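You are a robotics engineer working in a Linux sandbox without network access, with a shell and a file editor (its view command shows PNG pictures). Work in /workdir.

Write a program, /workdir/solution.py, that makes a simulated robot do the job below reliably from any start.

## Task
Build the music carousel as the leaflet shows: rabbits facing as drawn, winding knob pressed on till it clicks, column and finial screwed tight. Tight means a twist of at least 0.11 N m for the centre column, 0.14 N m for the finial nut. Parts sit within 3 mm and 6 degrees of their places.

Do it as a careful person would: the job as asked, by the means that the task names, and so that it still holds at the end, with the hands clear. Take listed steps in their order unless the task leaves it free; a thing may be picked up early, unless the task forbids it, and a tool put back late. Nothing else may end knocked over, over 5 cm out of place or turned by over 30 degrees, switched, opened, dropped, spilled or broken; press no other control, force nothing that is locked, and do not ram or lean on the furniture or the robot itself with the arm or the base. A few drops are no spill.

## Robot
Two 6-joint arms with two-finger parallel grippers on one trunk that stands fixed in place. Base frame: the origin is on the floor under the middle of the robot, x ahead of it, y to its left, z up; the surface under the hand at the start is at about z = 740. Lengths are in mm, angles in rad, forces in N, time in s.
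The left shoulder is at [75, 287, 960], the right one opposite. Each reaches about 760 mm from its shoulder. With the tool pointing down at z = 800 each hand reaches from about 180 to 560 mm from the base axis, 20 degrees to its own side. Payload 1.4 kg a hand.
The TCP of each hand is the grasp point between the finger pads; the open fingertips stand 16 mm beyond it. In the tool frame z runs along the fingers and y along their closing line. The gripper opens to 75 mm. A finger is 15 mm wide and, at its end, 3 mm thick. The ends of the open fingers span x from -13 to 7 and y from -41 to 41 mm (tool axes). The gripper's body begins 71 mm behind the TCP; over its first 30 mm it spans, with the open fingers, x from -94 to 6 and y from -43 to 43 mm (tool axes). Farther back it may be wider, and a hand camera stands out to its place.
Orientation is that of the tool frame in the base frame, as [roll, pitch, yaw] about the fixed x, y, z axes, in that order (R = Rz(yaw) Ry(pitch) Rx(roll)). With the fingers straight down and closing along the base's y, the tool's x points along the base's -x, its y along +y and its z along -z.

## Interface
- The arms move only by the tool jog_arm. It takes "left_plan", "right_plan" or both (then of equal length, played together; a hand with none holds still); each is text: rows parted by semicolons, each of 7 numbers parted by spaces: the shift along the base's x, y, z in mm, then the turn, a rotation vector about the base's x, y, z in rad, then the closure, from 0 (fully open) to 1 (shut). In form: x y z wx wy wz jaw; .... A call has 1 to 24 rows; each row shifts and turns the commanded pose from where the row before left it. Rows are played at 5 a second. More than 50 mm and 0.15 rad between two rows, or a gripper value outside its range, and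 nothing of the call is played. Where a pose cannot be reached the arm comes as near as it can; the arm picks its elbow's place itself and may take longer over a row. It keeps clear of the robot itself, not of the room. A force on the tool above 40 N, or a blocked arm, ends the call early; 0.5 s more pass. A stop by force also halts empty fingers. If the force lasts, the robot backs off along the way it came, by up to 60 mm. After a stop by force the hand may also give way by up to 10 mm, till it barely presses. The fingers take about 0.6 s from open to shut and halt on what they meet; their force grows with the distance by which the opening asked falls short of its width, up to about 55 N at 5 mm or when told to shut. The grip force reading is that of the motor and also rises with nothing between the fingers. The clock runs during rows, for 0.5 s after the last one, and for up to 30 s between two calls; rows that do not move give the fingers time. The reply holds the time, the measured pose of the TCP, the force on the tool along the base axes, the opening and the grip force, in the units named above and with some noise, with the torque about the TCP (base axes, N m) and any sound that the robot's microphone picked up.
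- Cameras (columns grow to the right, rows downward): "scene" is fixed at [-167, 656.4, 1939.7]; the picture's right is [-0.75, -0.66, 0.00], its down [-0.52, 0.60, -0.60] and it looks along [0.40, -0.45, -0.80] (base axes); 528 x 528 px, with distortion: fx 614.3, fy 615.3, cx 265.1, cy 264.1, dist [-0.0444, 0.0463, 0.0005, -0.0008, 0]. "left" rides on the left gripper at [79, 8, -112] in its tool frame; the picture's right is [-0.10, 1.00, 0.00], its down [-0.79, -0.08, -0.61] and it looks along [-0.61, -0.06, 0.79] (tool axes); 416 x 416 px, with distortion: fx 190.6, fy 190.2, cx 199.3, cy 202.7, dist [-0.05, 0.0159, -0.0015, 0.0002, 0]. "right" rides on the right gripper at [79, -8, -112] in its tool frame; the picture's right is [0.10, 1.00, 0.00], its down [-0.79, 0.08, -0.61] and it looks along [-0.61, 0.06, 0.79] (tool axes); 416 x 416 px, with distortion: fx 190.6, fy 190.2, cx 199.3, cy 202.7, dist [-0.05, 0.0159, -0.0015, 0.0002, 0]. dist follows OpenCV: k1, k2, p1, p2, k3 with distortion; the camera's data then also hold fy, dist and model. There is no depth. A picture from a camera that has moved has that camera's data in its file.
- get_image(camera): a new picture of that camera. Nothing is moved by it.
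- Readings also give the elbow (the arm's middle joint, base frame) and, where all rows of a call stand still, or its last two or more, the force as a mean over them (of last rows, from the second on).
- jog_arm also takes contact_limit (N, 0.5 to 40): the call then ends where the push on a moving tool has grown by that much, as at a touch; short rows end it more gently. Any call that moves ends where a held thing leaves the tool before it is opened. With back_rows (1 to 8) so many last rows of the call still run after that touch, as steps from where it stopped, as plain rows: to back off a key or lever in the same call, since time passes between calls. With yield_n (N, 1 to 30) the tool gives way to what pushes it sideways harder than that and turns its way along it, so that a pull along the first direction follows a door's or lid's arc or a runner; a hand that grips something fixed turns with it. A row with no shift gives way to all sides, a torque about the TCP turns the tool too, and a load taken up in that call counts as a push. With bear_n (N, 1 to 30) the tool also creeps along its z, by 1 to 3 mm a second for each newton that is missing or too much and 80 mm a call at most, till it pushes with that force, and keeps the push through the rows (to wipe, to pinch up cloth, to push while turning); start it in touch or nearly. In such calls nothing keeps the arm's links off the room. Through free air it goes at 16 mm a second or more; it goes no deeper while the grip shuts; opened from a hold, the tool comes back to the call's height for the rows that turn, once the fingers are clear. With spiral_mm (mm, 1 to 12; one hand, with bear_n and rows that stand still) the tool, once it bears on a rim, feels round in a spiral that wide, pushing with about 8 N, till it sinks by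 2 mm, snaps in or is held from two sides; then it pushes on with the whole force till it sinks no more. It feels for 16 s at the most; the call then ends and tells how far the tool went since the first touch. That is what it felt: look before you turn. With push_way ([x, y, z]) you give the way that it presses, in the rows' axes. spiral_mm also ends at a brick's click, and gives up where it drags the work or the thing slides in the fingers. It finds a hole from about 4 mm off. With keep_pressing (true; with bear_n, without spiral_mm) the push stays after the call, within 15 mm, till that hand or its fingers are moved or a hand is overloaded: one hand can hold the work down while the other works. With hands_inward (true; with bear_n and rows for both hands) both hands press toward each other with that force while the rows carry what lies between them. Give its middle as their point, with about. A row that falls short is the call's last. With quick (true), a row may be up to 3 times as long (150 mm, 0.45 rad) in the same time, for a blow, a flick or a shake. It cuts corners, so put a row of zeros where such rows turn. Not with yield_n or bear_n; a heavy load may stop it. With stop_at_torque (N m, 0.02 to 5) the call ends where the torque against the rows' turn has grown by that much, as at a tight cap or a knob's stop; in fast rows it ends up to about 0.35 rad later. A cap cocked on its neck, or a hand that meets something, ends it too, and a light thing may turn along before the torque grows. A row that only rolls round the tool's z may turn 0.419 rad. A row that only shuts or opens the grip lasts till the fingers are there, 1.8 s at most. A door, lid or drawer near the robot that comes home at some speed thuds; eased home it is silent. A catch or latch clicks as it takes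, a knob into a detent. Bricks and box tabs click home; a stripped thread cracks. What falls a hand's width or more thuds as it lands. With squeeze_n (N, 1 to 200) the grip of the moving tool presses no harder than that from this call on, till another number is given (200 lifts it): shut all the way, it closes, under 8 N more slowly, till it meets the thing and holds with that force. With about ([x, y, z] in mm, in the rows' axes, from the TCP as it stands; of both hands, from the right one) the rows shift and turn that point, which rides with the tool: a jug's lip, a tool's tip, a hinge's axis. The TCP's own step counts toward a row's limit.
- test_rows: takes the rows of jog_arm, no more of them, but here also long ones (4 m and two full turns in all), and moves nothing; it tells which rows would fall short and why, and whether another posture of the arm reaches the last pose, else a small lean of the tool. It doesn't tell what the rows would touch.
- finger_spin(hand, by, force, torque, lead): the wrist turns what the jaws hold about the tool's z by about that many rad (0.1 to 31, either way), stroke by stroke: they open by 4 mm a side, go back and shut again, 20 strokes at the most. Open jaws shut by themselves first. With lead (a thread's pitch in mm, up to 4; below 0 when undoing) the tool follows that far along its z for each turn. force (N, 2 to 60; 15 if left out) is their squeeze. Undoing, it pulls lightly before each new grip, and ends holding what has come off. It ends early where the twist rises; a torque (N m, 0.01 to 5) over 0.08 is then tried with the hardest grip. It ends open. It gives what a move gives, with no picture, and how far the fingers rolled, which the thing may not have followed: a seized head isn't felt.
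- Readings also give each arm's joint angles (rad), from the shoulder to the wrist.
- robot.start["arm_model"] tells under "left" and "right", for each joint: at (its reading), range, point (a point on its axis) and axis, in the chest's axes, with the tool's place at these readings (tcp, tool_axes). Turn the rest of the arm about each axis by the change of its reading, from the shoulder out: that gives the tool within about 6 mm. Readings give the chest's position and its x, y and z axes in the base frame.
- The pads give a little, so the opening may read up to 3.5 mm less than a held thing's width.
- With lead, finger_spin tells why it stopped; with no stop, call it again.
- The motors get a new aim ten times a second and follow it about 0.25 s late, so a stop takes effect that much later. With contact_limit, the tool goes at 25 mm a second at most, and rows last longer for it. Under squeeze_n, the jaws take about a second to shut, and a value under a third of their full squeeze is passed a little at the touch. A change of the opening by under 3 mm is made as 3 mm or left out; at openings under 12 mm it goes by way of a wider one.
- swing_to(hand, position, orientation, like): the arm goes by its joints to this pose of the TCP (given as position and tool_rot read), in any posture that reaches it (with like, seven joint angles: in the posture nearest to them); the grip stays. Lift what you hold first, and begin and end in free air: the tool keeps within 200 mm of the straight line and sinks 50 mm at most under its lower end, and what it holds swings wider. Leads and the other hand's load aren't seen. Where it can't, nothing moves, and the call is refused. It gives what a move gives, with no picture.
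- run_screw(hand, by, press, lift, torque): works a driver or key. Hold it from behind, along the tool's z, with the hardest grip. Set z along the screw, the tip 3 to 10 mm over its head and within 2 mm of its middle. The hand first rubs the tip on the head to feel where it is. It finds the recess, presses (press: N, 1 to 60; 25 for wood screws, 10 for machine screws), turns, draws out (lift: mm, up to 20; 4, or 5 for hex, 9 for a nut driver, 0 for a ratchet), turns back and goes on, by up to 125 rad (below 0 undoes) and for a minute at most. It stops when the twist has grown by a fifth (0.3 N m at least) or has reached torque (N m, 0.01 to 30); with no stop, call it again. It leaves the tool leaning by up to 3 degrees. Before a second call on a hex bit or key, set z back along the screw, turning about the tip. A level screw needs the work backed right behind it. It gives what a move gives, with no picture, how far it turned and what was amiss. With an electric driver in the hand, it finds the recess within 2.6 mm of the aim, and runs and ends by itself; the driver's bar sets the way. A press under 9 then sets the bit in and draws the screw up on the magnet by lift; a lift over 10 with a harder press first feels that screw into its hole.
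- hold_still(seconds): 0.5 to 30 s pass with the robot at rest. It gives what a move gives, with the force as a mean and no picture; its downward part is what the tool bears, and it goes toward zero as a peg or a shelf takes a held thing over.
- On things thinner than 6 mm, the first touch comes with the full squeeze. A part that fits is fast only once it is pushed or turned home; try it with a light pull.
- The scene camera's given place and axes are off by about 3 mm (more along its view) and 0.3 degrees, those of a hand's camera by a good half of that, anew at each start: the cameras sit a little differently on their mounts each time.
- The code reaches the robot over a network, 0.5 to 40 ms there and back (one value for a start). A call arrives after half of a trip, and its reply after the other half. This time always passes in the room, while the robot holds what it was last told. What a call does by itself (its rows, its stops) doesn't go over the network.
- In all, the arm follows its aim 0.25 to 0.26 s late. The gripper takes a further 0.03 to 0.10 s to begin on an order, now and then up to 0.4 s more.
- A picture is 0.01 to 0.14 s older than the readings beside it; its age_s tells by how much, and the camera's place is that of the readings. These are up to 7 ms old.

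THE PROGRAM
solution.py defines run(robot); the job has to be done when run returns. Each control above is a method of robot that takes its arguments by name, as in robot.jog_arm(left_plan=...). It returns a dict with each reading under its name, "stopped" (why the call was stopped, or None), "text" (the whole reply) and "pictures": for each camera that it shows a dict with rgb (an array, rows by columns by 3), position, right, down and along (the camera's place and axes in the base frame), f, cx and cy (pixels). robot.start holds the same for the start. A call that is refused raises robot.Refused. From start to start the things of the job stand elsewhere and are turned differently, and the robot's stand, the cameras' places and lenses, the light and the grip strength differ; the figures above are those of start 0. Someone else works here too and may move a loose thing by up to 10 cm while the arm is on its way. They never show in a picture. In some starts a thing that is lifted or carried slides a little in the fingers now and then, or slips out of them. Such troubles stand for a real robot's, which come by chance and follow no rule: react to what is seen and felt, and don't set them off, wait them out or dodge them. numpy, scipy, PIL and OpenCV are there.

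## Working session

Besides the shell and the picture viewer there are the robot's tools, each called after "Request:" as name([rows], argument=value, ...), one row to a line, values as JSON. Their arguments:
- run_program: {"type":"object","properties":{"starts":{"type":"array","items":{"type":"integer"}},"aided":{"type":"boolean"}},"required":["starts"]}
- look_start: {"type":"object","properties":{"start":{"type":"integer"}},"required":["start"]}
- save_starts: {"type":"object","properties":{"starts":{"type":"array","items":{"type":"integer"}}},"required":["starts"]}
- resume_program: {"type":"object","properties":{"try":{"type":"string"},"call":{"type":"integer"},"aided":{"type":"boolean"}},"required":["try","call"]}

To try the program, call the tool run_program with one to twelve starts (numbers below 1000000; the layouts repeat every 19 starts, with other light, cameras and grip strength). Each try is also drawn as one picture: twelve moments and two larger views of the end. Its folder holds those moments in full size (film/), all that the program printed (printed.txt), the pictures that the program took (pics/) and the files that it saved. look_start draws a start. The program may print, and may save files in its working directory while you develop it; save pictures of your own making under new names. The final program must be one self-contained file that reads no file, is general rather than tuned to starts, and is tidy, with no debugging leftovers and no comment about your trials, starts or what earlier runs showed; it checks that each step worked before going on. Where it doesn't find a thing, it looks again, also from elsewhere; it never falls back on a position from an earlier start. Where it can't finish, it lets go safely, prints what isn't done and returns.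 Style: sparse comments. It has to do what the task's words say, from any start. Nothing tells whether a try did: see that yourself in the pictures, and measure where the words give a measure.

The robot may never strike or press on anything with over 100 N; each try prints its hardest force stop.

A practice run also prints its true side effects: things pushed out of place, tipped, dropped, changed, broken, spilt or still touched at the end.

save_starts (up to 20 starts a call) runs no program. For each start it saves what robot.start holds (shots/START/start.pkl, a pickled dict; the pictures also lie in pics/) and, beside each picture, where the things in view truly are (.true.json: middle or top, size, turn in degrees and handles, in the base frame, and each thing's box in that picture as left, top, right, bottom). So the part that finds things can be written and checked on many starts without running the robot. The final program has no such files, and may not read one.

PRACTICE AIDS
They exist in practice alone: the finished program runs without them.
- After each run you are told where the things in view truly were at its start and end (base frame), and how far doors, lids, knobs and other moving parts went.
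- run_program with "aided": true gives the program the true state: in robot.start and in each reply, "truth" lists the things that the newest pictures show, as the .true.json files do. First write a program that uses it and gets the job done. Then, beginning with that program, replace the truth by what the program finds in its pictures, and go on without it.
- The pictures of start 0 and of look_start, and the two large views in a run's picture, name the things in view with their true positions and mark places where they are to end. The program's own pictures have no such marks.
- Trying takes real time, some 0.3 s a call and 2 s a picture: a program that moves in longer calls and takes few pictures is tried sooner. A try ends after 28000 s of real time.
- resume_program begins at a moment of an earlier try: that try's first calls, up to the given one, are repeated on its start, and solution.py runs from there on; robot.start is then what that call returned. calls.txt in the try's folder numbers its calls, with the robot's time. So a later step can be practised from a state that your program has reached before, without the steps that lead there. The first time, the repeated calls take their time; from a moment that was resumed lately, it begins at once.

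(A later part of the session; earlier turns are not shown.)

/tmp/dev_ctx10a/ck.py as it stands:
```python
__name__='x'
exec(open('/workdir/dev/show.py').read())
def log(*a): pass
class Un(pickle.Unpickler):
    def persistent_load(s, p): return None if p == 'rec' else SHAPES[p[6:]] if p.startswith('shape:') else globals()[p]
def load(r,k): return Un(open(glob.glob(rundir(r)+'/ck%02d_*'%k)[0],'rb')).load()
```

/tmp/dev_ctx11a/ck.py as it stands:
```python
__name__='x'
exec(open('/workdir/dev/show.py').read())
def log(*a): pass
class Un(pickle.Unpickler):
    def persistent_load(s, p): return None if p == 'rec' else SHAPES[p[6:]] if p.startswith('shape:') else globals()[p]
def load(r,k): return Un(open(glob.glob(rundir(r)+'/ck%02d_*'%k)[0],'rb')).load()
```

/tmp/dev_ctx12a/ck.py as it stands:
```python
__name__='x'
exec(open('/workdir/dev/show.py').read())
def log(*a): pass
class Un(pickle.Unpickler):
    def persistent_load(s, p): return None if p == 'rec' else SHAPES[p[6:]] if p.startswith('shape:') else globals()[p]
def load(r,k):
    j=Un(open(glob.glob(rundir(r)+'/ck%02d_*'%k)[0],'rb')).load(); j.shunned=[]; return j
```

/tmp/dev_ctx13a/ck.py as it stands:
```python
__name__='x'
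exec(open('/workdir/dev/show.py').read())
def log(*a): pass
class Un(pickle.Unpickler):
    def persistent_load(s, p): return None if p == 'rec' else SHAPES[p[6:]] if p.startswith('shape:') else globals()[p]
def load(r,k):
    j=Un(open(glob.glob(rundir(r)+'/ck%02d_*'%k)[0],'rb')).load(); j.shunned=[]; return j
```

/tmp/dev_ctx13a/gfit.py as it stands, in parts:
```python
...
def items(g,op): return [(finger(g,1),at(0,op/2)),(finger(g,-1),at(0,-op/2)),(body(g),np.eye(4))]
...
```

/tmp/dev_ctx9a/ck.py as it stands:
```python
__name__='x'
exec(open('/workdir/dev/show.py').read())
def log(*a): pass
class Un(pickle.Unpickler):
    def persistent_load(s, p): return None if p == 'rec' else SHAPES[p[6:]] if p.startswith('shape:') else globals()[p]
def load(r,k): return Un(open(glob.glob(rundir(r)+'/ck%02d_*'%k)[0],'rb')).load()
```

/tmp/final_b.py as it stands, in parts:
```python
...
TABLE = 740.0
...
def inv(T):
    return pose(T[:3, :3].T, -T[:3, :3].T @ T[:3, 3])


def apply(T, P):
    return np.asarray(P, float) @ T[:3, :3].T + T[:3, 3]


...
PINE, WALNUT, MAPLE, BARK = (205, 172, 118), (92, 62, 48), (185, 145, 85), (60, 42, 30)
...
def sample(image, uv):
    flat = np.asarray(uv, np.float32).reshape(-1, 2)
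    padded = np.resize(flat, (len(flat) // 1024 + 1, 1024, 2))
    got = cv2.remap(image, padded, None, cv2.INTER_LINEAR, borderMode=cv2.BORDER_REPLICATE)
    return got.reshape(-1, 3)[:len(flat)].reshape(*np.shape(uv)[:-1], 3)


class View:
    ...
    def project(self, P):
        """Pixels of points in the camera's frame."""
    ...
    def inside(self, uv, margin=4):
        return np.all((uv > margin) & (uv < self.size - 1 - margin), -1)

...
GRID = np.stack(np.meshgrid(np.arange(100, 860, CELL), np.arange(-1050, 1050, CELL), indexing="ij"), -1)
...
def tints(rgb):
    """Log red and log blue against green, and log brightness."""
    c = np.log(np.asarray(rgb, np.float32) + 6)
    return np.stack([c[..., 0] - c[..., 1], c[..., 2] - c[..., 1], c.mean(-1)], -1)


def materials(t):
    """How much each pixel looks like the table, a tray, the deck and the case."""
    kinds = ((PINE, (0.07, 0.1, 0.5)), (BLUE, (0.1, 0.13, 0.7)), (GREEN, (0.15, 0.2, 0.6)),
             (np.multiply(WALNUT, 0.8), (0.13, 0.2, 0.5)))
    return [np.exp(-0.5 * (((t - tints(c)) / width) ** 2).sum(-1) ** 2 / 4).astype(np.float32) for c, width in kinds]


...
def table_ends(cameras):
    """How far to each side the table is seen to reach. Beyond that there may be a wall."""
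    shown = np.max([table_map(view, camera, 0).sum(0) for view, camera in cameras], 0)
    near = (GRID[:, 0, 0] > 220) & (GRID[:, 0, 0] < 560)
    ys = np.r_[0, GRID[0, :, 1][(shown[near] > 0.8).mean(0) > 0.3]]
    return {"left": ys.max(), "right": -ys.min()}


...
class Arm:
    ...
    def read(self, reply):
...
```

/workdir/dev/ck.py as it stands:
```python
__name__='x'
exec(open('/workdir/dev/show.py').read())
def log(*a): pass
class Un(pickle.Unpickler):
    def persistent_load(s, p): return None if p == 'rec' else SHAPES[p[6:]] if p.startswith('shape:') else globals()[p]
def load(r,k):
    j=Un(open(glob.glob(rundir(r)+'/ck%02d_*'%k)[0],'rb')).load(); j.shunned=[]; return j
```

View /workdir/v/a.png

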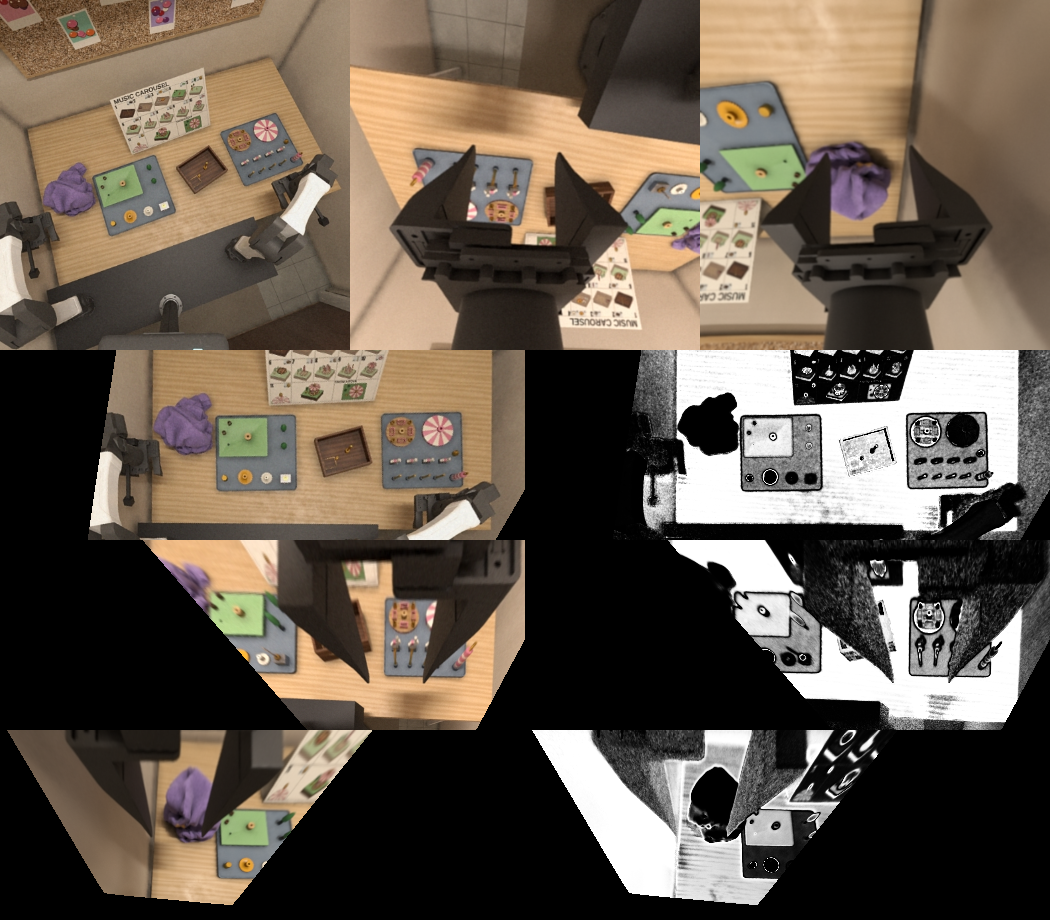

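Request:
save_starts(starts=[958,962,963,966,977,981,982,985,996,1000,1001,1004,1015,1019,1020,1023,1034,1038,1039,1042])

```text
shots/958: start.pkl, pics/000_scene.true.json, pics/000_right.true.json, pics/000_left.true.json
shots/962: start.pkl, pics/000_scene.true.json, pics/000_right.true.json, pics/000_left.true.json
shots/963: start.pkl, pics/000_scene.true.json, pics/000_right.true.json, pics/000_left.true.json
shots/966: start.pkl, pics/000_scene.true.json, pics/000_right.true.json, pics/000_left.true.json
shots/977: start.pkl, pics/000_scene.true.json, pics/000_right.true.json, pics/000_left.true.json
shots/981: start.pkl, pics/000_scene.true.json, pics/000_right.true.json, pics/000_left.true.json
shots/982: start.pkl, pics/000_scene.true.json, pics/000_right.true.json, pics/000_left.true.json
shots/985: start.pkl, pics/000_scene.true.json, pics/000_right.true.json, pics/000_left.true.json
shots/996: start.pkl, pics/000_scene.true.json, pics/000_right.true.json, pics/000_left.true.json
shots/1000: start.pkl, pics/000_scene.true.json, pics/000_right.true.json, pics/000_left.true.json
shots/1001: start.pkl, pics/000_scene.true.json, pics/000_right.true.json, pics/000_left.true.json
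shots/1004: start.pkl, pics/000_scene.true.json, pics/000_right.true.json, pics/000_left.true.json
shots/1015: start.pkl, pics/000_scene.true.json, pics/000_right.true.json, pics/000_left.true.json
shots/1019: start.pkl, pics/000_scene.true.json, pics/000_right.true.json, pics/000_left.true.json
shots/1020: start.pkl, pics/000_scene.true.json, pics/000_right.true.json, pics/000_left.true.json
shots/1023: start.pkl, pics/000_scene.true.json, pics/000_right.true.json, pics/000_left.true.json
shots/1034: start.pkl, pics/000_scene.true.json, pics/000_right.true.json, pics/000_left.true.json
shots/1038: start.pkl, pics/000_scene.true.json, pics/000_right.true.json, pics/000_left.true.json
shots/1039: start.pkl, pics/000_scene.true.json, pics/000_right.true.json, pics/000_left.true.json
shots/1042: start.pkl, pics/000_scene.true.json, pics/000_right.true.json, pics/000_left.true.json
```

Request:
save_starts(starts=[1053,1057,1058,1061,1072,1076,1077,1080,1091,1095,1096,1099,1110,1114,1115,1118,1129,1133,1134,1137])

```text
shots/1053: start.pkl, pics/000_scene.true.json, pics/000_right.true.json, pics/000_left.true.json
shots/1057: start.pkl, pics/000_scene.true.json, pics/000_right.true.json, pics/000_left.true.json
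shots/1058: start.pkl, pics/000_scene.true.json, pics/000_right.true.json, pics/000_left.true.json
shots/1061: start.pkl, pics/000_scene.true.json, pics/000_right.true.json, pics/000_left.true.json
shots/1072: start.pkl, pics/000_scene.true.json, pics/000_right.true.json, pics/000_left.true.json
shots/1076: start.pkl, pics/000_scene.true.json, pics/000_right.true.json, pics/000_left.true.json
shots/1077: start.pkl, pics/000_scene.true.json, pics/000_right.true.json, pics/000_left.true.json
shots/1080: start.pkl, pics/000_scene.true.json, pics/000_right.true.json, pics/000_left.true.json
shots/1091: start.pkl, pics/000_scene.true.json, pics/000_right.true.json, pics/000_left.true.json
shots/1095: start.pkl, pics/000_scene.true.json, pics/000_right.true.json, pics/000_left.true.json
shots/1096: start.pkl, pics/000_scene.true.json, pics/000_right.true.json, pics/000_left.true.json
shots/1099: start.pkl, pics/000_scene.true.json, pics/000_right.true.json, pics/000_left.true.json
shots/1110: start.pkl, pics/000_scene.true.json, pics/000_right.true.json, pics/000_left.true.json
shots/1114: start.pkl, pics/000_scene.true.json, pics/000_right.true.json, pics/000_left.true.json
shots/1115: start.pkl, pics/000_scene.true.json, pics/000_right.true.json, pics/000_left.true.json
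shots/1118: start.pkl, pics/000_scene.true.json, pics/000_right.true.json, pics/000_left.true.json
shots/1129: start.pkl, pics/000_scene.true.json, pics/000_right.true.json, pics/000_left.true.json
shots/1133: start.pkl, pics/000_scene.true.json, pics/000_right.true.json, pics/000_left.true.json
shots/1134: start.pkl, pics/000_scene.true.json, pics/000_right.true.json, pics/000_left.true.json
shots/1137: start.pkl, pics/000_scene.true.json, pics/000_right.true.json, pics/000_left.true.json
```

```bash
cd /workdir && cat > dev/te.py <<'E'
exec(open('/workdir/dev/ck.py').read())
import pickle
def starts():
    out={}
    for f in glob.glob('/workdir/shots/*/start.pkl'): out[int(f.split('/')[-2])]=lambda f=f: pickle.load(open(f,'rb'))
    for f in glob.glob('/workdir/runs/03[1345]_start*/calls.pkl'): out[int(f.split('/')[-2].split('start')[1])]=lambda f=f: pickle.load(open(f,'rb'))[3]
    return out
def cams(st): return [(v,v.given) for v in map(View,st['pictures'].values())]
E
cat > /tmp/te2.py <<'E'
exec(open('/workdir/dev/te.py').read())
S=starts(); by={}
for s in sorted(S,key=lambda s:(s%19,s)):
    c=cams(S[s]())
    a=table_ends(c); b=table_ends(c[:1])
    by.setdefault(s%19,[]).append((s,a['left'],a['right'],b['left'],b['right']))
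for k,v in by.items():
    v=np.array(v,int); print(k,'all L',v[:,1],'R',v[:,2]); print('   scene L',v[:,3],'R',v[:,4])
# picture: scene views for all layouts
ims=[]
for k in range(19):
    v,c=cams(S[k]())[0]
    P=apply(inv(c),np.dstack([GRID,np.full(GRID.shape[:2],TABLE)]))
    uv=v.project(P); shown=v.inside(uv,1)&(P[...,2]>0.6*np.hypot(P[...,0],P[...,1]))
    im=np.ascontiguousarray((sample(v.rgb,uv)*shown[...,None])[::-1,::-1].astype(np.uint8)); cv2.putText(im,str(k),(4,16),0,0.55,(255,255,0),2); ims.append(im)
ims+= [ims[0]*0]*2
cv2.imwrite('/workdir/v/a.png',np.vstack([np.hstack(ims[i:i+3]) for i in range(0,21,3)])[...,::-1])
E
python /tmp/te2.py
```

```text
0 all L [714 722 790 790] R [570 578 574 574]
   scene L [714 722 790 790] R [570 578 570 570]
1 all L [746 782 850 838] R [522 538 518 526]
   scene L [746 782 850 838] R [522 538 518 526]
2 all L [814 518 654 794] R [566 586 570 590]
   scene L [814 470 654 790] R [566 574 570 570]
3 all L [778 570 782 762] R [586 578 570 578]
   scene L [718 570 782 762] R [586 570 570 534]
4 all L [594 786 622 778] R [574 582 566 570]
   scene L [594 786 598 602] R [562 582 518 566]
5 all L [790 786 782] R [582 586 590]
   scene L [790 786 782] R [570 578 574]
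6 all L [794 810 814] R [578 582 582]
   scene L [794 570 726] R [570 574 582]
7 all L [802 778 794] R [578 582 582]
   scene L [602 778 670] R [574 582 570]
8 all L [430 438 458 450 462 442 438 782 430 450 438 430 446 458 378 454 450 466] R [926 930 926 926 926 930 930 930 934 926 934 930 930 934 934 926 926 934]
   scene L [430 314 330 174 410 442 242 570 310 410 278 430 446 438 270 446 254 370] R [926 926 922 922 926 918 922 922 934 926 934 926 918 926 934 918 914 922]
9 all L [786 546 778] R [594 574 554]
   scene L [786 530 586] R [578 574 498]
10 all L [794 526 638 570] R [582 582 578 586]
   scene L [794 518 638 570] R [570 582 570 146]
11 all L [754 754 758 758 762] R [562 610 606 606 574]
   scene L [390 618 554 574 762] R [558 578 574 570 574]
12 all L [434 434 434 370 446 418 370 354 438 362 426 442 442 382 374 370 414 330 378] R [942 942 942 942 942 938 946 942 942 938 942 942 934 942 942 946 942 938 938]
   scene L [434 434 434 362 446 418 370 282 438 278 426 442 442 382 330 350 414 274 318] R [918 922 926 906 922 926 926 930 926 918 934 922 918 922 930 934 918 926 922]
13 all L [438 354 394 430 430 442 406 438 350 442 434 338 342 426 342 334 326 394 438] R [922 930 930 926 926 918 926 926 918 926 926 922 926 922 918 918 926 926 922]
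   scene L [434 334 382 430 426 202 282 438 278 402 434 238 314 394 278 298 190 258 434] R [922 930 930 926 926 918 926 926 918 926 926 922 926 922 918 918 926 926 922]
14 all L [790 778 778] R [582 598 922]
   scene L [790 746 598] R [574 570 922]
15 all L [570 786 782] R [574 606 598]
   scene L [570 610 782] R [574 578 586]
16 all L [390 422 390 386 386 390 386 390 478 390 390 394 434 394 398 394 390 394 386] R [914 922 926 922 926 926 914 926 922 918 918 914 918 926 918 926 918 918 938]
   scene L [346 422 374 206 262 290 210 210 478 318 354 378 434 378 310 330 358 170 330] R [914 922 926 922 926 926 914 926 922 918 918 910 918 926 918 926 918 894 938]
17 all L [762 794 786 778] R [586 582 578 606]
   scene L [630 794 786 778] R [586 582 578 586]
18 all L [782 782 602 570] R [582 802 554 578]
   scene L [602 606 602 566] R [582 594 530 578]
```

View /workdir/v/a.png

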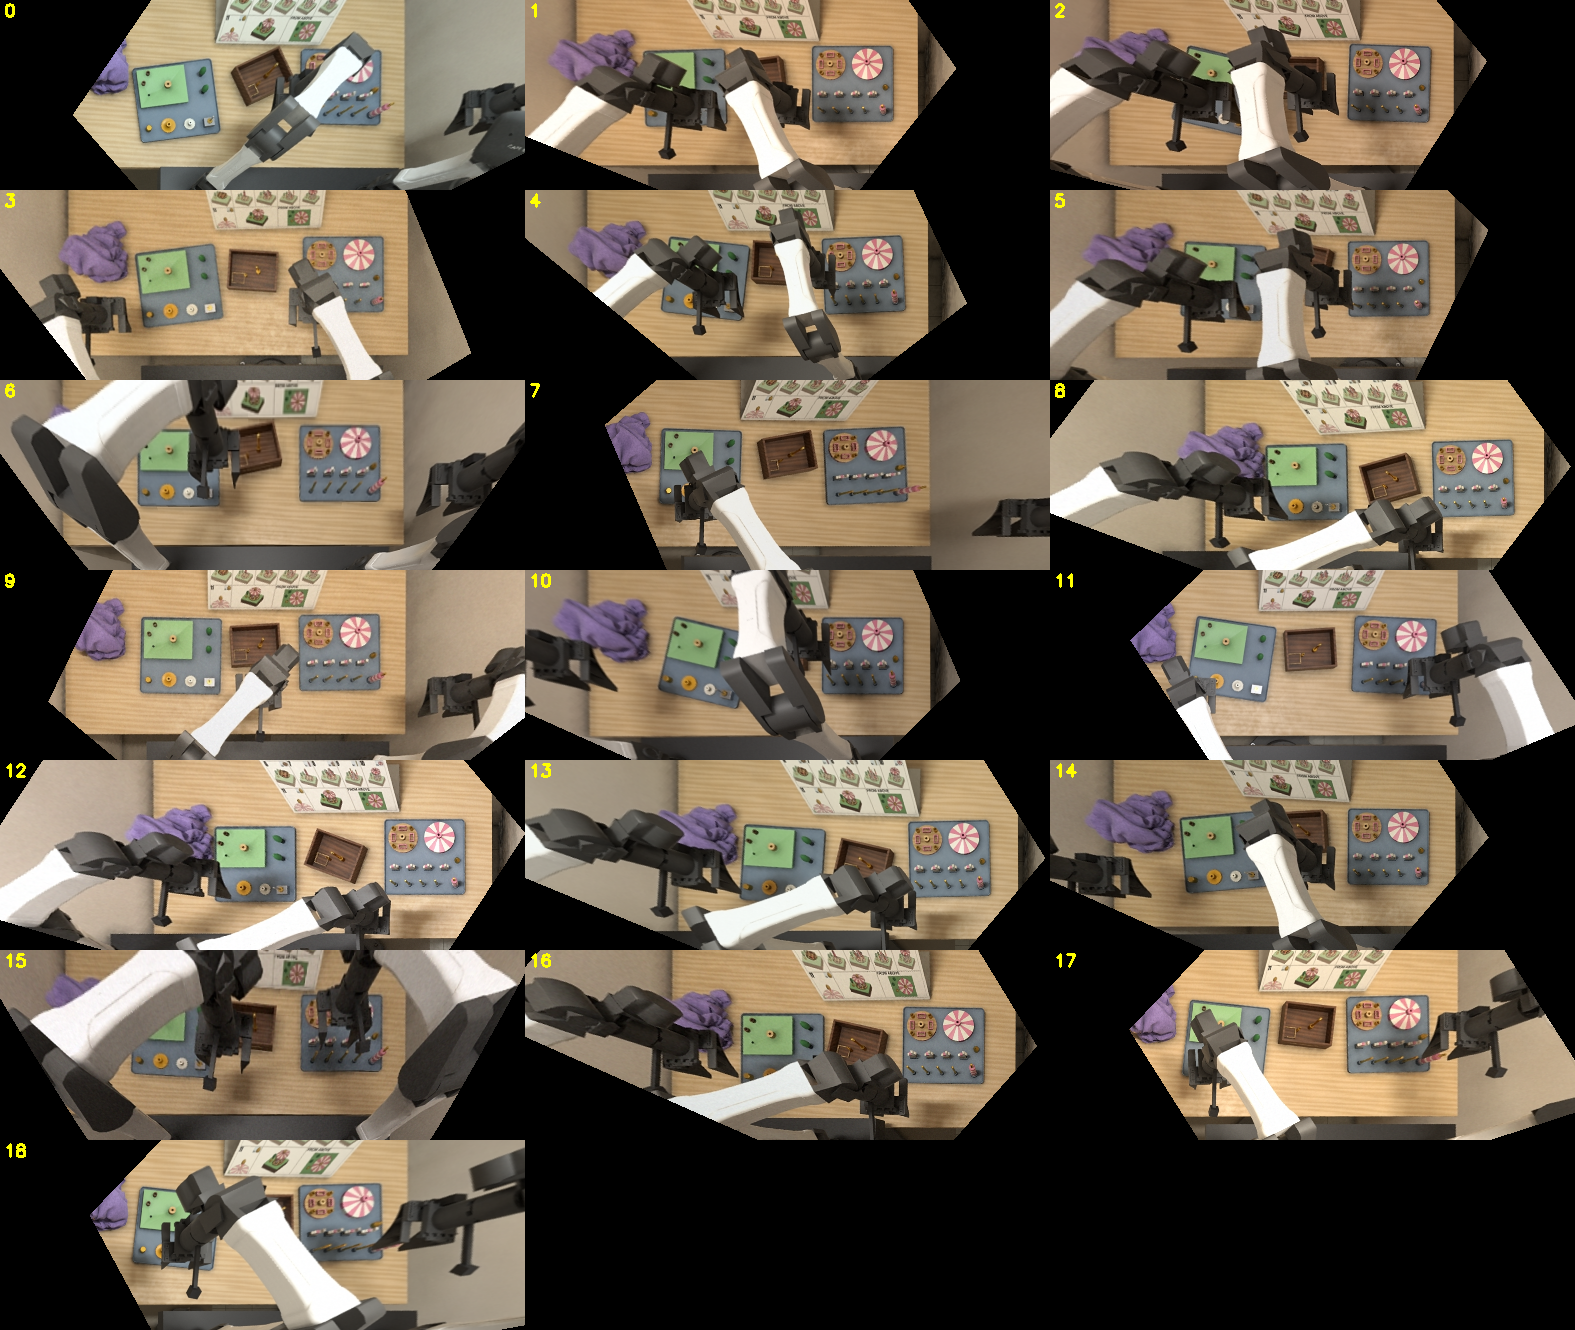

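```bash
cd /workdir && cat > /tmp/te3.py <<'E'
exec(open('/workdir/dev/te.py').read())
S=starts()
L={0:790,1:845,2:805,3:780,4:780,5:785,6:810,7:795,8:438,9:780,10:790,11:758,12:438,13:438,14:780,15:785,16:390,17:785,18:782}
R={0:574,1:525,2:570,3:575,4:570,5:575,6:578,7:578,8:925,9:574,10:575,11:574,12:925,13:925,14:575,15:575,16:920,17:580,18:578}
import pickle
D={}
for s in S:
    out=[]
    for v,c in cams(S[s]()):
        P=apply(inv(c),np.dstack([GRID,np.full(GRID.shape[:2],TABLE)]))
        uv=v.project(P); shown=v.inside(uv,1)&(P[...,2]>0.6*np.hypot(P[...,0],P[...,1]))
        out.append((sample(v.rgb,uv).astype(np.uint8),shown))
    D[s]=out
pickle.dump((D,L,R),open('/tmp/te.pkl','wb'))
X,Y=GRID[...,0],GRID[...,1]; near=(X>220)&(X<560)
res=[]
for s,out in D.items():
    for k,(rgb,shown) in enumerate(out):
        t=tints(rgb); on=shown&(X>210)&(Y<L[s%19]-20)&(Y>-R[s%19]+20)
        if on.sum()<200: continue
        wood=on&(t[...,0]-t[...,1]>0.33)&(t[...,2]>np.median(t[shown,2])-0.3)
        if wood.sum()<200: continue
        ref=np.median(t[wood],0)
        for side,m in (('L',Y>L[s%19]+30),('R',Y<-R[s%19]-30)):
            w=m&shown&near&(t[...,2]>ref[2]-0.7)&(t[...,0]-t[...,1]>0.15)
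            if w.sum()>500: res.append((s,k,side,*(np.median(t[w],0)-ref),*(t[wood&near].std(0))))
A=np.array([r[3:] for r in res]); d=A[:,0]-A[:,1]
print(len(A),np.percentile(A,[0,2,10,50,90,98,100],axis=0).round(3)); print(np.percentile(d,[0,2,10,50,90,98,100]))
for i in np.argsort(-d)[:14]: print(res[i][:3],A[i].round(3))
E
python /tmp/te3.py
```

```text
277 [[-0.12  0.08 -0.6   0.01  0.03  0.09]
 [-0.11  0.12 -0.38  0.02  0.04  0.09]
 [-0.09  0.14 -0.24  0.03  0.05  0.11]
 [-0.07  0.15 -0.13  0.04  0.06  0.13]
 [-0.06  0.17 -0.01  0.05  0.08  0.16]
 [-0.05  0.2   0.02  0.08  0.09  0.17]
 [ 0.06  0.23  0.04  0.13  0.13  0.21]]
[-0.35 -0.31 -0.25 -0.22 -0.2  -0.17 -0.08]
(981, 1, 'R') [ 0.06  0.14 -0.1   0.1   0.06  0.15]
(160, 2, 'L') [-0.01  0.08 -0.38  0.04  0.13  0.18]
(1129, 1, 'R') [-0.01  0.14 -0.13  0.08  0.06  0.17]
(153, 1, 'R') [-0.06  0.11 -0.29  0.03  0.04  0.12]
(1038, 1, 'R') [-0.04  0.14 -0.13  0.06  0.06  0.15]
(125, 1, 'R') [-0.06  0.11 -0.27  0.04  0.04  0.14]
(115, 1, 'R') [-0.06  0.11 -0.27  0.03  0.04  0.11]
(144, 1, 'R') [-0.06  0.11 -0.27  0.04  0.05  0.16]
(9, 1, 'R') [-0.05  0.12 -0.23  0.03  0.04  0.12]
(12, 1, 'R') [-0.04  0.14 -0.14  0.05  0.05  0.14]
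(1076, 1, 'R') [-0.04  0.14 -0.16  0.06  0.06  0.16]
(128, 1, 'R') [-0.06  0.12 -0.24  0.04  0.06  0.11]
(0, 0, 'R') [-0.06  0.12 -0.37  0.02  0.08  0.11]
(106, 1, 'R') [-0.06  0.13 -0.22  0.03  0.04  0.11]
```

```bash
cd /workdir && cat > /tmp/te4.py <<'E'
exec(open('/workdir/dev/te.py').read())
D,L,R=pickle.load(open('/tmp/te.pkl','rb'))
X,Y=GRID[...,0],GRID[...,1]
def tmap(rgb,shown,pc,band):
    t=tints(rgb); d=t[...,0]-t[...,1]
    wood=shown&(X>210)&(d>0.33)&(t[...,2]>np.median(t[shown,2])-0.3)
    if wood.sum()<200: return np.zeros((4,*shown.shape),np.float32)
    if pc: wood&=d>np.percentile(d[wood],pc)-band
    return np.array(materials(t-np.median(t[wood],0)+tints(PINE)))*shown
near=(GRID[:,0,0]>220)&(GRID[:,0,0]<560)
for pc,band in ((0,0),(80,0.1),(85,0.12),(90,0.15),(75,0.08)):
    M={s:np.max([tmap(*o,pc,band) for o in out],0) for s,out in D.items()}
    for name,f,th,sh in (('sum',lambda m:m.sum(0),0.8,0.3),('pine',lambda m:m[0],0.8,0.3),('pine',lambda m:m[0],0.9,0.25),('pine',lambda m:m[0],0.7,0.3),('pt',lambda m:m[:2].max(0),0.8,0.3)):
        over=[];under=[];marg=[]
        for s,m in M.items():
            p=(f(m)[near]>th).mean(0); ys=np.r_[0,Y[0][p>sh]]
            for e,T in ((ys.max(),L[s%19]),(-ys.min(),R[s%19])):
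                if e>T+30: over.append((s,int(e-T)))
                under.append(max(min(T,650)-e,0))
            marg.append(p[(Y[0]>L[s%19]+40)|(Y[0]<-R[s%19]-40)].max())
        print(pc,band,name,th,sh,'over',over,'under',np.percentile(under,[75,90,98,100]).round(),'wall share',np.sort(marg)[-4:].round(2))
E
python /tmp/te4.py
```

```text
0 0 sum 0.8 0.3 over [(966, 44), (106, 36), (35, 32), (113, 232), (110, 87), (1023, 44), (125, 40), (168, 88), (168, 46), (160, 344), (153, 209), (128, 347), (144, 32)] under [  0.  44. 103. 132.] wall share [0.46 0.61 0.93 1.  ]
0 0 pine 0.8 0.3 over [(106, 32), (35, 32), (113, 232), (1023, 44), (168, 88), (160, 344), (128, 327)] under [  4.  49. 103. 136.] wall share [0.38 0.5  0.51 1.  ]
0 0 pine 0.9 0.25 over [(966, 44), (985, 36), (106, 32), (35, 44), (1061, 56), (1129, 40), (1023, 44), (16, 68), (160, 352)] under [  4.  40.  96. 124.] wall share [0.29 0.3  0.31 1.  ]
0 0 pine 0.7 0.3 over [(106, 32), (35, 32), (113, 272), (115, 209), (110, 31), (1023, 44), (168, 168), (160, 344), (153, 233), (128, 407)] under [  2.  48. 103. 136.] wall share [0.65 0.82 0.86 1.  ]
0 0 pt 0.8 0.3 over [(106, 32), (35, 32), (113, 232), (1023, 44), (168, 88), (160, 344), (128, 327)] under [  4.  49. 103. 136.] wall share [0.38 0.5  0.51 1.  ]
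80 0.1 sum 0.8 0.3 over [(106, 36), (1023, 44), (125, 32), (160, 300), (144, 32)] under [  0.  49. 103. 132.] wall share [0.29 0.3  0.32 1.  ]
80 0.1 pine 0.8 0.3 over [(106, 32), (1023, 44), (160, 280)] under [  4.  56. 103. 136.] wall share [0.29 0.3  0.31 1.  ]
80 0.1 pine 0.9 0.25 over [(966, 44), (985, 36), (106, 32), (35, 44), (1061, 56), (1129, 40), (1023, 44), (16, 64), (160, 228)] under [  4.  40.  95. 124.] wall share [0.29 0.3  0.3  0.94]
80 0.1 pine 0.7 0.3 over [(106, 32), (35, 32), (1023, 44), (160, 316)] under [  4.  49. 103. 136.] wall share [0.3  0.3  0.32 1.  ]
80 0.1 pt 0.8 0.3 over [(106, 32), (1023, 44), (160, 280)] under [  4.  56. 103. 136.] wall share [0.29 0.3  0.31 1.  ]
85 0.12 sum 0.8 0.3 over [(106, 36), (35, 32), (1023, 44), (125, 36), (160, 300), (144, 32)] under [  0.  49. 103. 132.] wall share [0.29 0.3  0.32 1.  ]
85 0.12 pine 0.8 0.3 over [(106, 32), (35, 32), (1023, 44), (160, 280)] under [  4.  56. 103. 136.] wall share [0.29 0.3  0.31 1.  ]
85 0.12 pine 0.9 0.25 over [(966, 44), (985, 36), (106, 32), (35, 44), (1061, 56), (1129, 40), (1023, 44), (16, 68), (160, 228)] under [  4.  40.  95. 124.] wall share [0.29 0.3  0.31 0.94]
85 0.12 pine 0.7 0.3 over [(106, 32), (35, 32), (115, 209), (1023, 44), (160, 316), (153, 209)] under [  4.  49. 103. 136.] wall share [0.31 0.32 0.33 1.  ]
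85 0.12 pt 0.8 0.3 over [(106, 32), (35, 32), (1023, 44), (160, 280)] under [  4.  56. 103. 136.] wall share [0.29 0.3  0.31 1.  ]
90 0.15 sum 0.8 0.3 over [(106, 36), (35, 32), (1023, 44), (125, 36), (160, 320), (144, 32)] under [  0.  49. 103. 132.] wall share [0.29 0.3  0.32 1.  ]
90 0.15 pine 0.8 0.3 over [(106, 32), (35, 32), (1023, 44), (160, 308)] under [  4.  56. 103. 136.] wall share [0.29 0.3  0.31 1.  ]
90 0.15 pine 0.9 0.25 over [(966, 44), (985, 36), (106, 32), (35, 44), (1061, 56), (1129, 40), (1023, 44), (16, 68), (160, 260)] under [  4.  40.  96. 124.] wall share [0.29 0.3  0.31 1.  ]
90 0.15 pine 0.7 0.3 over [(106, 32), (35, 32), (115, 209), (1023, 44), (160, 344), (153, 209)] under [  4.  49. 103. 136.] wall share [0.31 0.32 0.36 1.  ]
90 0.15 pt 0.8 0.3 over [(106, 32), (35, 32), (1023, 44), (160, 308)] under [  4.  56. 103. 136.] wall share [0.29 0.3  0.31 1.  ]
75 0.08 sum 0.8 0.3 over [(106, 36), (1023, 44), (125, 32), (160, 300), (144, 32)] under [  0.  49. 103. 132.] wall share [0.29 0.3  0.32 1.  ]
75 0.08 pine 0.8 0.3 over [(106, 32), (1023, 44), (160, 280)] under [  4.  56. 103. 136.] wall share [0.29 0.3  0.31 1.  ]
75 0.08 pine 0.9 0.25 over [(966, 44), (985, 36), (106, 32), (35, 44), (1061, 56), (1129, 40), (1023, 44), (16, 64), (160, 240)] under [  4.  40.  95. 124.] wall share [0.29 0.3  0.3  0.95]
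75 0.08 pine 0.7 0.3 over [(106, 32), (35, 32), (1023, 44), (160, 320)] under [  4.  49. 103. 136.] wall share [0.3  0.3  0.32 1.  ]
75 0.08 pt 0.8 0.3 over [(106, 32), (1023, 44), (160, 280)] under [  4.  56. 103. 136.] wall share [0.29 0.3  0.31 1.  ]
```

```bash
cd /workdir && grep -n "^PINE\|PINE *=" dev/p*.py; cat > /tmp/te5.py <<'E'
exec(open('/workdir/dev/te.py').read())
D,L,R=pickle.load(open('/tmp/te.pkl','rb'))
X,Y=GRID[...,0],GRID[...,1]
def tt(rgb,shown):
    t=tints(rgb); d=t[...,0]-t[...,1]
    wood=shown&(X>210)&(d>0.33)&(t[...,2]>np.median(t[shown,2])-0.3)
    if wood.sum()<200: return np.full(t.shape,9.0)
    wood&=d>np.percentile(d[wood],80)-0.1
    return np.where(shown[...,None],t-np.median(t[wood],0),9)
near=(GRID[:,0,0]>220)&(GRID[:,0,0]<560)
T={s:[tt(*o)[near] for o in out] for s,out in D.items()}
ys=Y[0]
for lo,share,ratio,run in ((0.13,0.2,2,5),(0.13,0.15,3,5),(0.11,0.15,3,5),(0.13,0.1,4,5),(0.13,0.15,3,1),(0.13,0.15,3,10)):
    over=[];under=[];un=[]
    for s,ts in T.items():
        wood=[(np.abs(t)<(0.08,0.11,0.55)).all(-1) for t in ts]
        wood=[w&(t[...,1]-t[...,0]<lo) for w,t in zip(wood,ts)]
        pale=[(np.abs(t-(-0.07,0.15,-0.2))<(0.08,0.1,0.5)).all(-1)&~w for t,w in zip(ts,wood)]
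        table=np.any(wood,0).mean(0)>0.3
        wall=np.any([(p.mean(0)>share)&(p.mean(0)>ratio*w.mean(0)) for p,w in zip(pale,wood)],0)
        wall=np.convolve(wall,np.ones(run),'same')>=run
        for sg,TT in ((1,L[s%19]),(-1,R[s%19])):
            y=sg*ys; e=min(y[table].max(),np.r_[1050,y[wall&(y>300)]].min())
            if e>TT+20: over.append((s,int(e-TT)))
            under.append(max(min(TT,650)-e,0))
            if under[-1]>110: un.append((s,sg,int(e),int(y[table].max())))
    print(lo,share,ratio,run,'over',over,'under',np.percentile(under,[50,75,90,98,100]).round(),un)
E
python /tmp/te5.py
```

```text
dev/p2_parts.py:5:PINE, WALNUT, MAPLE, BARK = (205, 172, 118), (92, 62, 48), (185, 145, 85), (60, 42, 30)
dev/pm.py:2:PINE=(205,172,118); WALNUT=(92,62,48); BRASS=(190,138,35); GREEN=(135,190,115); BLUE=(100,120,135); MAPLE=(185,145,85)
0.13 0.2 2 5 over [(981, 21), (129, 23)] under [  0.  13.  80. 155. 348.] [(1096, 1, 302, 326), (84, -1, 302, 926), (1076, -1, 506, 946), (17, 1, 314, 762), (11, 1, 526, 754), (112, 1, 498, 794), (100, 1, 514, 790), (1077, 1, 322, 334), (105, 1, 526, 526), (1001, 1, 302, 338), (116, 1, 514, 514), (1114, 1, 314, 314), (125, 1, 302, 758), (131, 1, 494, 786), (137, -1, 302, 558), (119, 1, 454, 782)]
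0.13 0.15 3 5 over [(981, 21), (129, 23)] under [  0.  18.  80. 195. 348.] [(1096, 1, 302, 326), (84, -1, 302, 926), (1076, -1, 506, 946), (17, 1, 382, 762), (112, 1, 458, 794), (100, 1, 462, 790), (1077, 1, 326, 334), (105, 1, 526, 526), (116, 1, 514, 514), (1114, 1, 314, 314), (101, 1, 302, 810), (125, 1, 302, 758), (131, 1, 454, 786), (137, -1, 302, 558), (119, 1, 470, 782)]
0.11 0.15 3 5 over [(981, 21), (129, 23)] under [  0.  20.  84. 195. 348.] [(1096, 1, 302, 326), (84, -1, 302, 926), (1076, -1, 506, 946), (17, 1, 306, 758), (11, 1, 478, 754), (112, 1, 458, 790), (100, 1, 462, 786), (1077, 1, 326, 330), (105, 1, 522, 522), (116, 1, 514, 514), (1114, 1, 314, 314), (101, 1, 302, 810), (125, 1, 302, 758), (131, 1, 454, 782), (137, -1, 302, 558), (119, 1, 466, 782)]
0.13 0.1 4 5 over [(981, 21), (129, 23)] under [  0.  14.  80. 185. 348.] [(1096, 1, 302, 326), (1076, -1, 506, 946), (17, 1, 390, 762), (112, 1, 458, 794), (100, 1, 462, 790), (105, 1, 526, 526), (116, 1, 514, 514), (1114, 1, 314, 314), (101, 1, 302, 810), (131, 1, 454, 786), (137, -1, 302, 558), (119, 1, 478, 782), (119, -1, 414, 586)]
0.13 0.15 3 1 over [] under [ 15. 140. 176. 340. 348.] [(1096, 1, 302, 326), (84, -1, 302, 926), (1095, -1, 486, 942), (958, -1, 486, 934), (108, -1, 482, 918), (102, 1, 494, 778), (54, -1, 478, 926), (1076, -1, 498, 946), (1019, -1, 486, 934), (8, -1, 482, 926), (5, 1, 470, 790), (17, 1, 310, 762), (35, -1, 474, 922), (1061, -1, 466, 918), (27, -1, 482, 930), (1129, -1, 478, 934), (9, 1, 534, 786), (9, -1, 418, 590), (89, -1, 490, 926), (70, -1, 490, 926), (11, 1, 402, 754), (13, -1, 486, 922), (112, 1, 450, 794), (6, 1, 494, 790), (65, -1, 478, 926), (100, 1, 454, 790), (1034, -1, 470, 930), (104, 1, 490, 546), (104, -1, 406, 574), (962, -1, 322, 938), (1077, 1, 318, 334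), (105, 1, 526, 526), (117, 1, 514, 570), (981, -1, 502, 946), (1015, -1, 478, 930), (1004, -1, 466, 914), (1001, 1, 326, 338), (7, 1, 330, 802), (1053, -1, 478, 934), (116, 1, 514, 514), (1133, -1, 490, 938), (115, -1, 402, 534), (1099, -1, 474, 918), (31, -1, 310, 942), (1080, -1, 474, 922), (1115, -1, 494, 926), (1023, -1, 470, 918), (15, 1, 502, 570), (88, -1, 490, 942), (1091, -1, 470, 926), (1114, 1, 314, 314), (1137, -1, 486, 938), (12, -1, 490, 942), (107, -1, 494, 938), (16, -1, 462, 914), (50, -1, 494, 942), (101, 1, 302, 810), (73, -1, 470, 922), (92, -1, 478, 926), (977, -1, 482, 926), (126, -1, 494, 942), (125, 1, 302, 758), (164, -1, 338, 942), (132, -1, 462, 662), (151, 1, 510, 570), (151, -1, 462, 578), (131, 1, 446, 786), (134, -1, 394, 518), (130, -1, 466, 914), (155, 1, 510, 762), (155, -1, 442, 578), (136, -1, 446, 570), (168, -1, 474, 922), (152, 1, 306, 790), (137, 1, 530, 606), (137, -1, 302, 558), (146, -1, 486, 922), (122, -1, 478, 926), (153, -1, 410, 662), (128, 1, 310, 778), (129, 1, 502, 778), (119, 1, 462, 782)]
0.13 0.15 3 10 over [(106, 24), (1076, 21), (35, 28), (981, 21), (1023, 24), (150, 22), (160, 24), (129, 23)] under [  0.   6.  68. 135. 348.] [(1096, 1, 302, 326), (112, 1, 470, 794), (100, 1, 518, 790), (105, 1, 526, 526), (116, 1, 514, 514), (1114, 1, 314, 314), (125, 1, 302, 758), (131, 1, 466, 786), (119, 1, 482, 782)]
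```

```bash
cd /workdir && cat > /tmp/te6.py <<'E'
exec(open('/tmp/te5.py').read().split('for lo,share')[0])
for share,run,ws in ((0.15,8,0.3),(0.1,8,0.3),(0.2,8,0.3),(0.15,5,0.3),(0.15,8,0.2),(0.15,12,0.3)):
    over=[];under=[];un=[];seenwall=[]
    for s,ts in T.items():
        for sg,TT in ((1,L[s%19]),(-1,R[s%19])):
            y=sg*ys; ends=[0]; lim=[1050]
            for t in ts:
                sat=t[...,0]-t[...,1]
                like=(np.abs(t-(-0.03,0.07,-0.1))<(0.11,0.18,0.6)).all(-1)
                wood,pale=(like&(sat>-0.13)).mean(0),(like&(sat<=-0.13)).mean(0)
                e=np.r_[0,y[wood>ws]].max(); ends.append(e)
                w=np.sort(y[(y>e)&(pale>share)&(pale>3*wood)])
                if len(w)>run: lim.append(w[2])
            e=min(max(ends),min(lim))
            if TT<600: seenwall.append(len(lim)-1)
            if e>TT+20: over.append((s,int(e-TT)))
            under.append(max(min(TT,650)-e,0))
            if under[-1]>110: un.append((s,sg,int(e),int(max(ends))))
    print(share,run,ws,'over',over,'under',np.percentile(under,[50,75,90,98,100]).round(),un,np.bincount(seenwall))
E
python /tmp/te6.py
```

```text
0.15 8 0.3 over [(1076, 21), (981, 21), (115, 33), (129, 23)] under [  0.   8.  64. 119. 232.] [(1096, 1, 206, 322), (1058, 1, 326, 326), (1118, 1, 214, 394), (104, 1, 530, 530), (1077, 1, 326, 326), (105, 1, 518, 518), (116, 1, 506, 506), (1114, 1, 306, 306)] [11 49 69  1]
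0.1 8 0.3 over [(1076, 21), (981, 21), (115, 33), (129, 23)] under [  0.   8.  68. 130. 276.] [(1096, 1, 206, 322), (1058, 1, 326, 326), (1118, 1, 214, 394), (104, 1, 530, 530), (104, -1, 298, 574), (1077, 1, 326, 326), (105, 1, 518, 518), (116, 1, 506, 506), (1114, 1, 306, 306)] [10 44 74  2]
0.2 8 0.3 over [(1076, 21), (981, 21), (115, 33), (129, 23)] under [  0.   8.  64. 119. 232.] [(1096, 1, 206, 322), (1058, 1, 326, 326), (1118, 1, 214, 394), (104, 1, 530, 530), (1077, 1, 326, 326), (105, 1, 518, 518), (116, 1, 506, 506), (1114, 1, 306, 306)] [12 55 63]
0.15 5 0.3 over [(1076, 21), (981, 21), (115, 33), (129, 23)] under [  0.   8.  68. 130. 244.] [(1096, 1, 206, 322), (1058, 1, 326, 326), (1118, 1, 214, 394), (104, 1, 530, 530), (104, -1, 330, 574), (1077, 1, 326, 326), (105, 1, 518, 518), (116, 1, 506, 506), (1114, 1, 306, 306)] [10 45 73  2]
0.15 8 0.2 over [(84, 40), (1076, 21), (14, 23), (1110, 24), (996, 28), (981, 21), (115, 57), (1091, 44), (4, 22), (137, 108), (129, 23)] under [  0.   0.  44.  88. 232.] [(1096, 1, 206, 346), (1077, 1, 326, 354)] [11 50 68  1]
0.15 12 0.3 over [(1076, 21), (981, 21), (115, 33), (129, 23)] under [  0.   8.  64. 119. 232.] [(1096, 1, 206, 322), (1058, 1, 326, 326), (1118, 1, 214, 394), (104, 1, 530, 530), (1077, 1, 326, 326), (105, 1, 518, 518), (116, 1, 506, 506), (1114, 1, 306, 306)] [13 65 52]
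```

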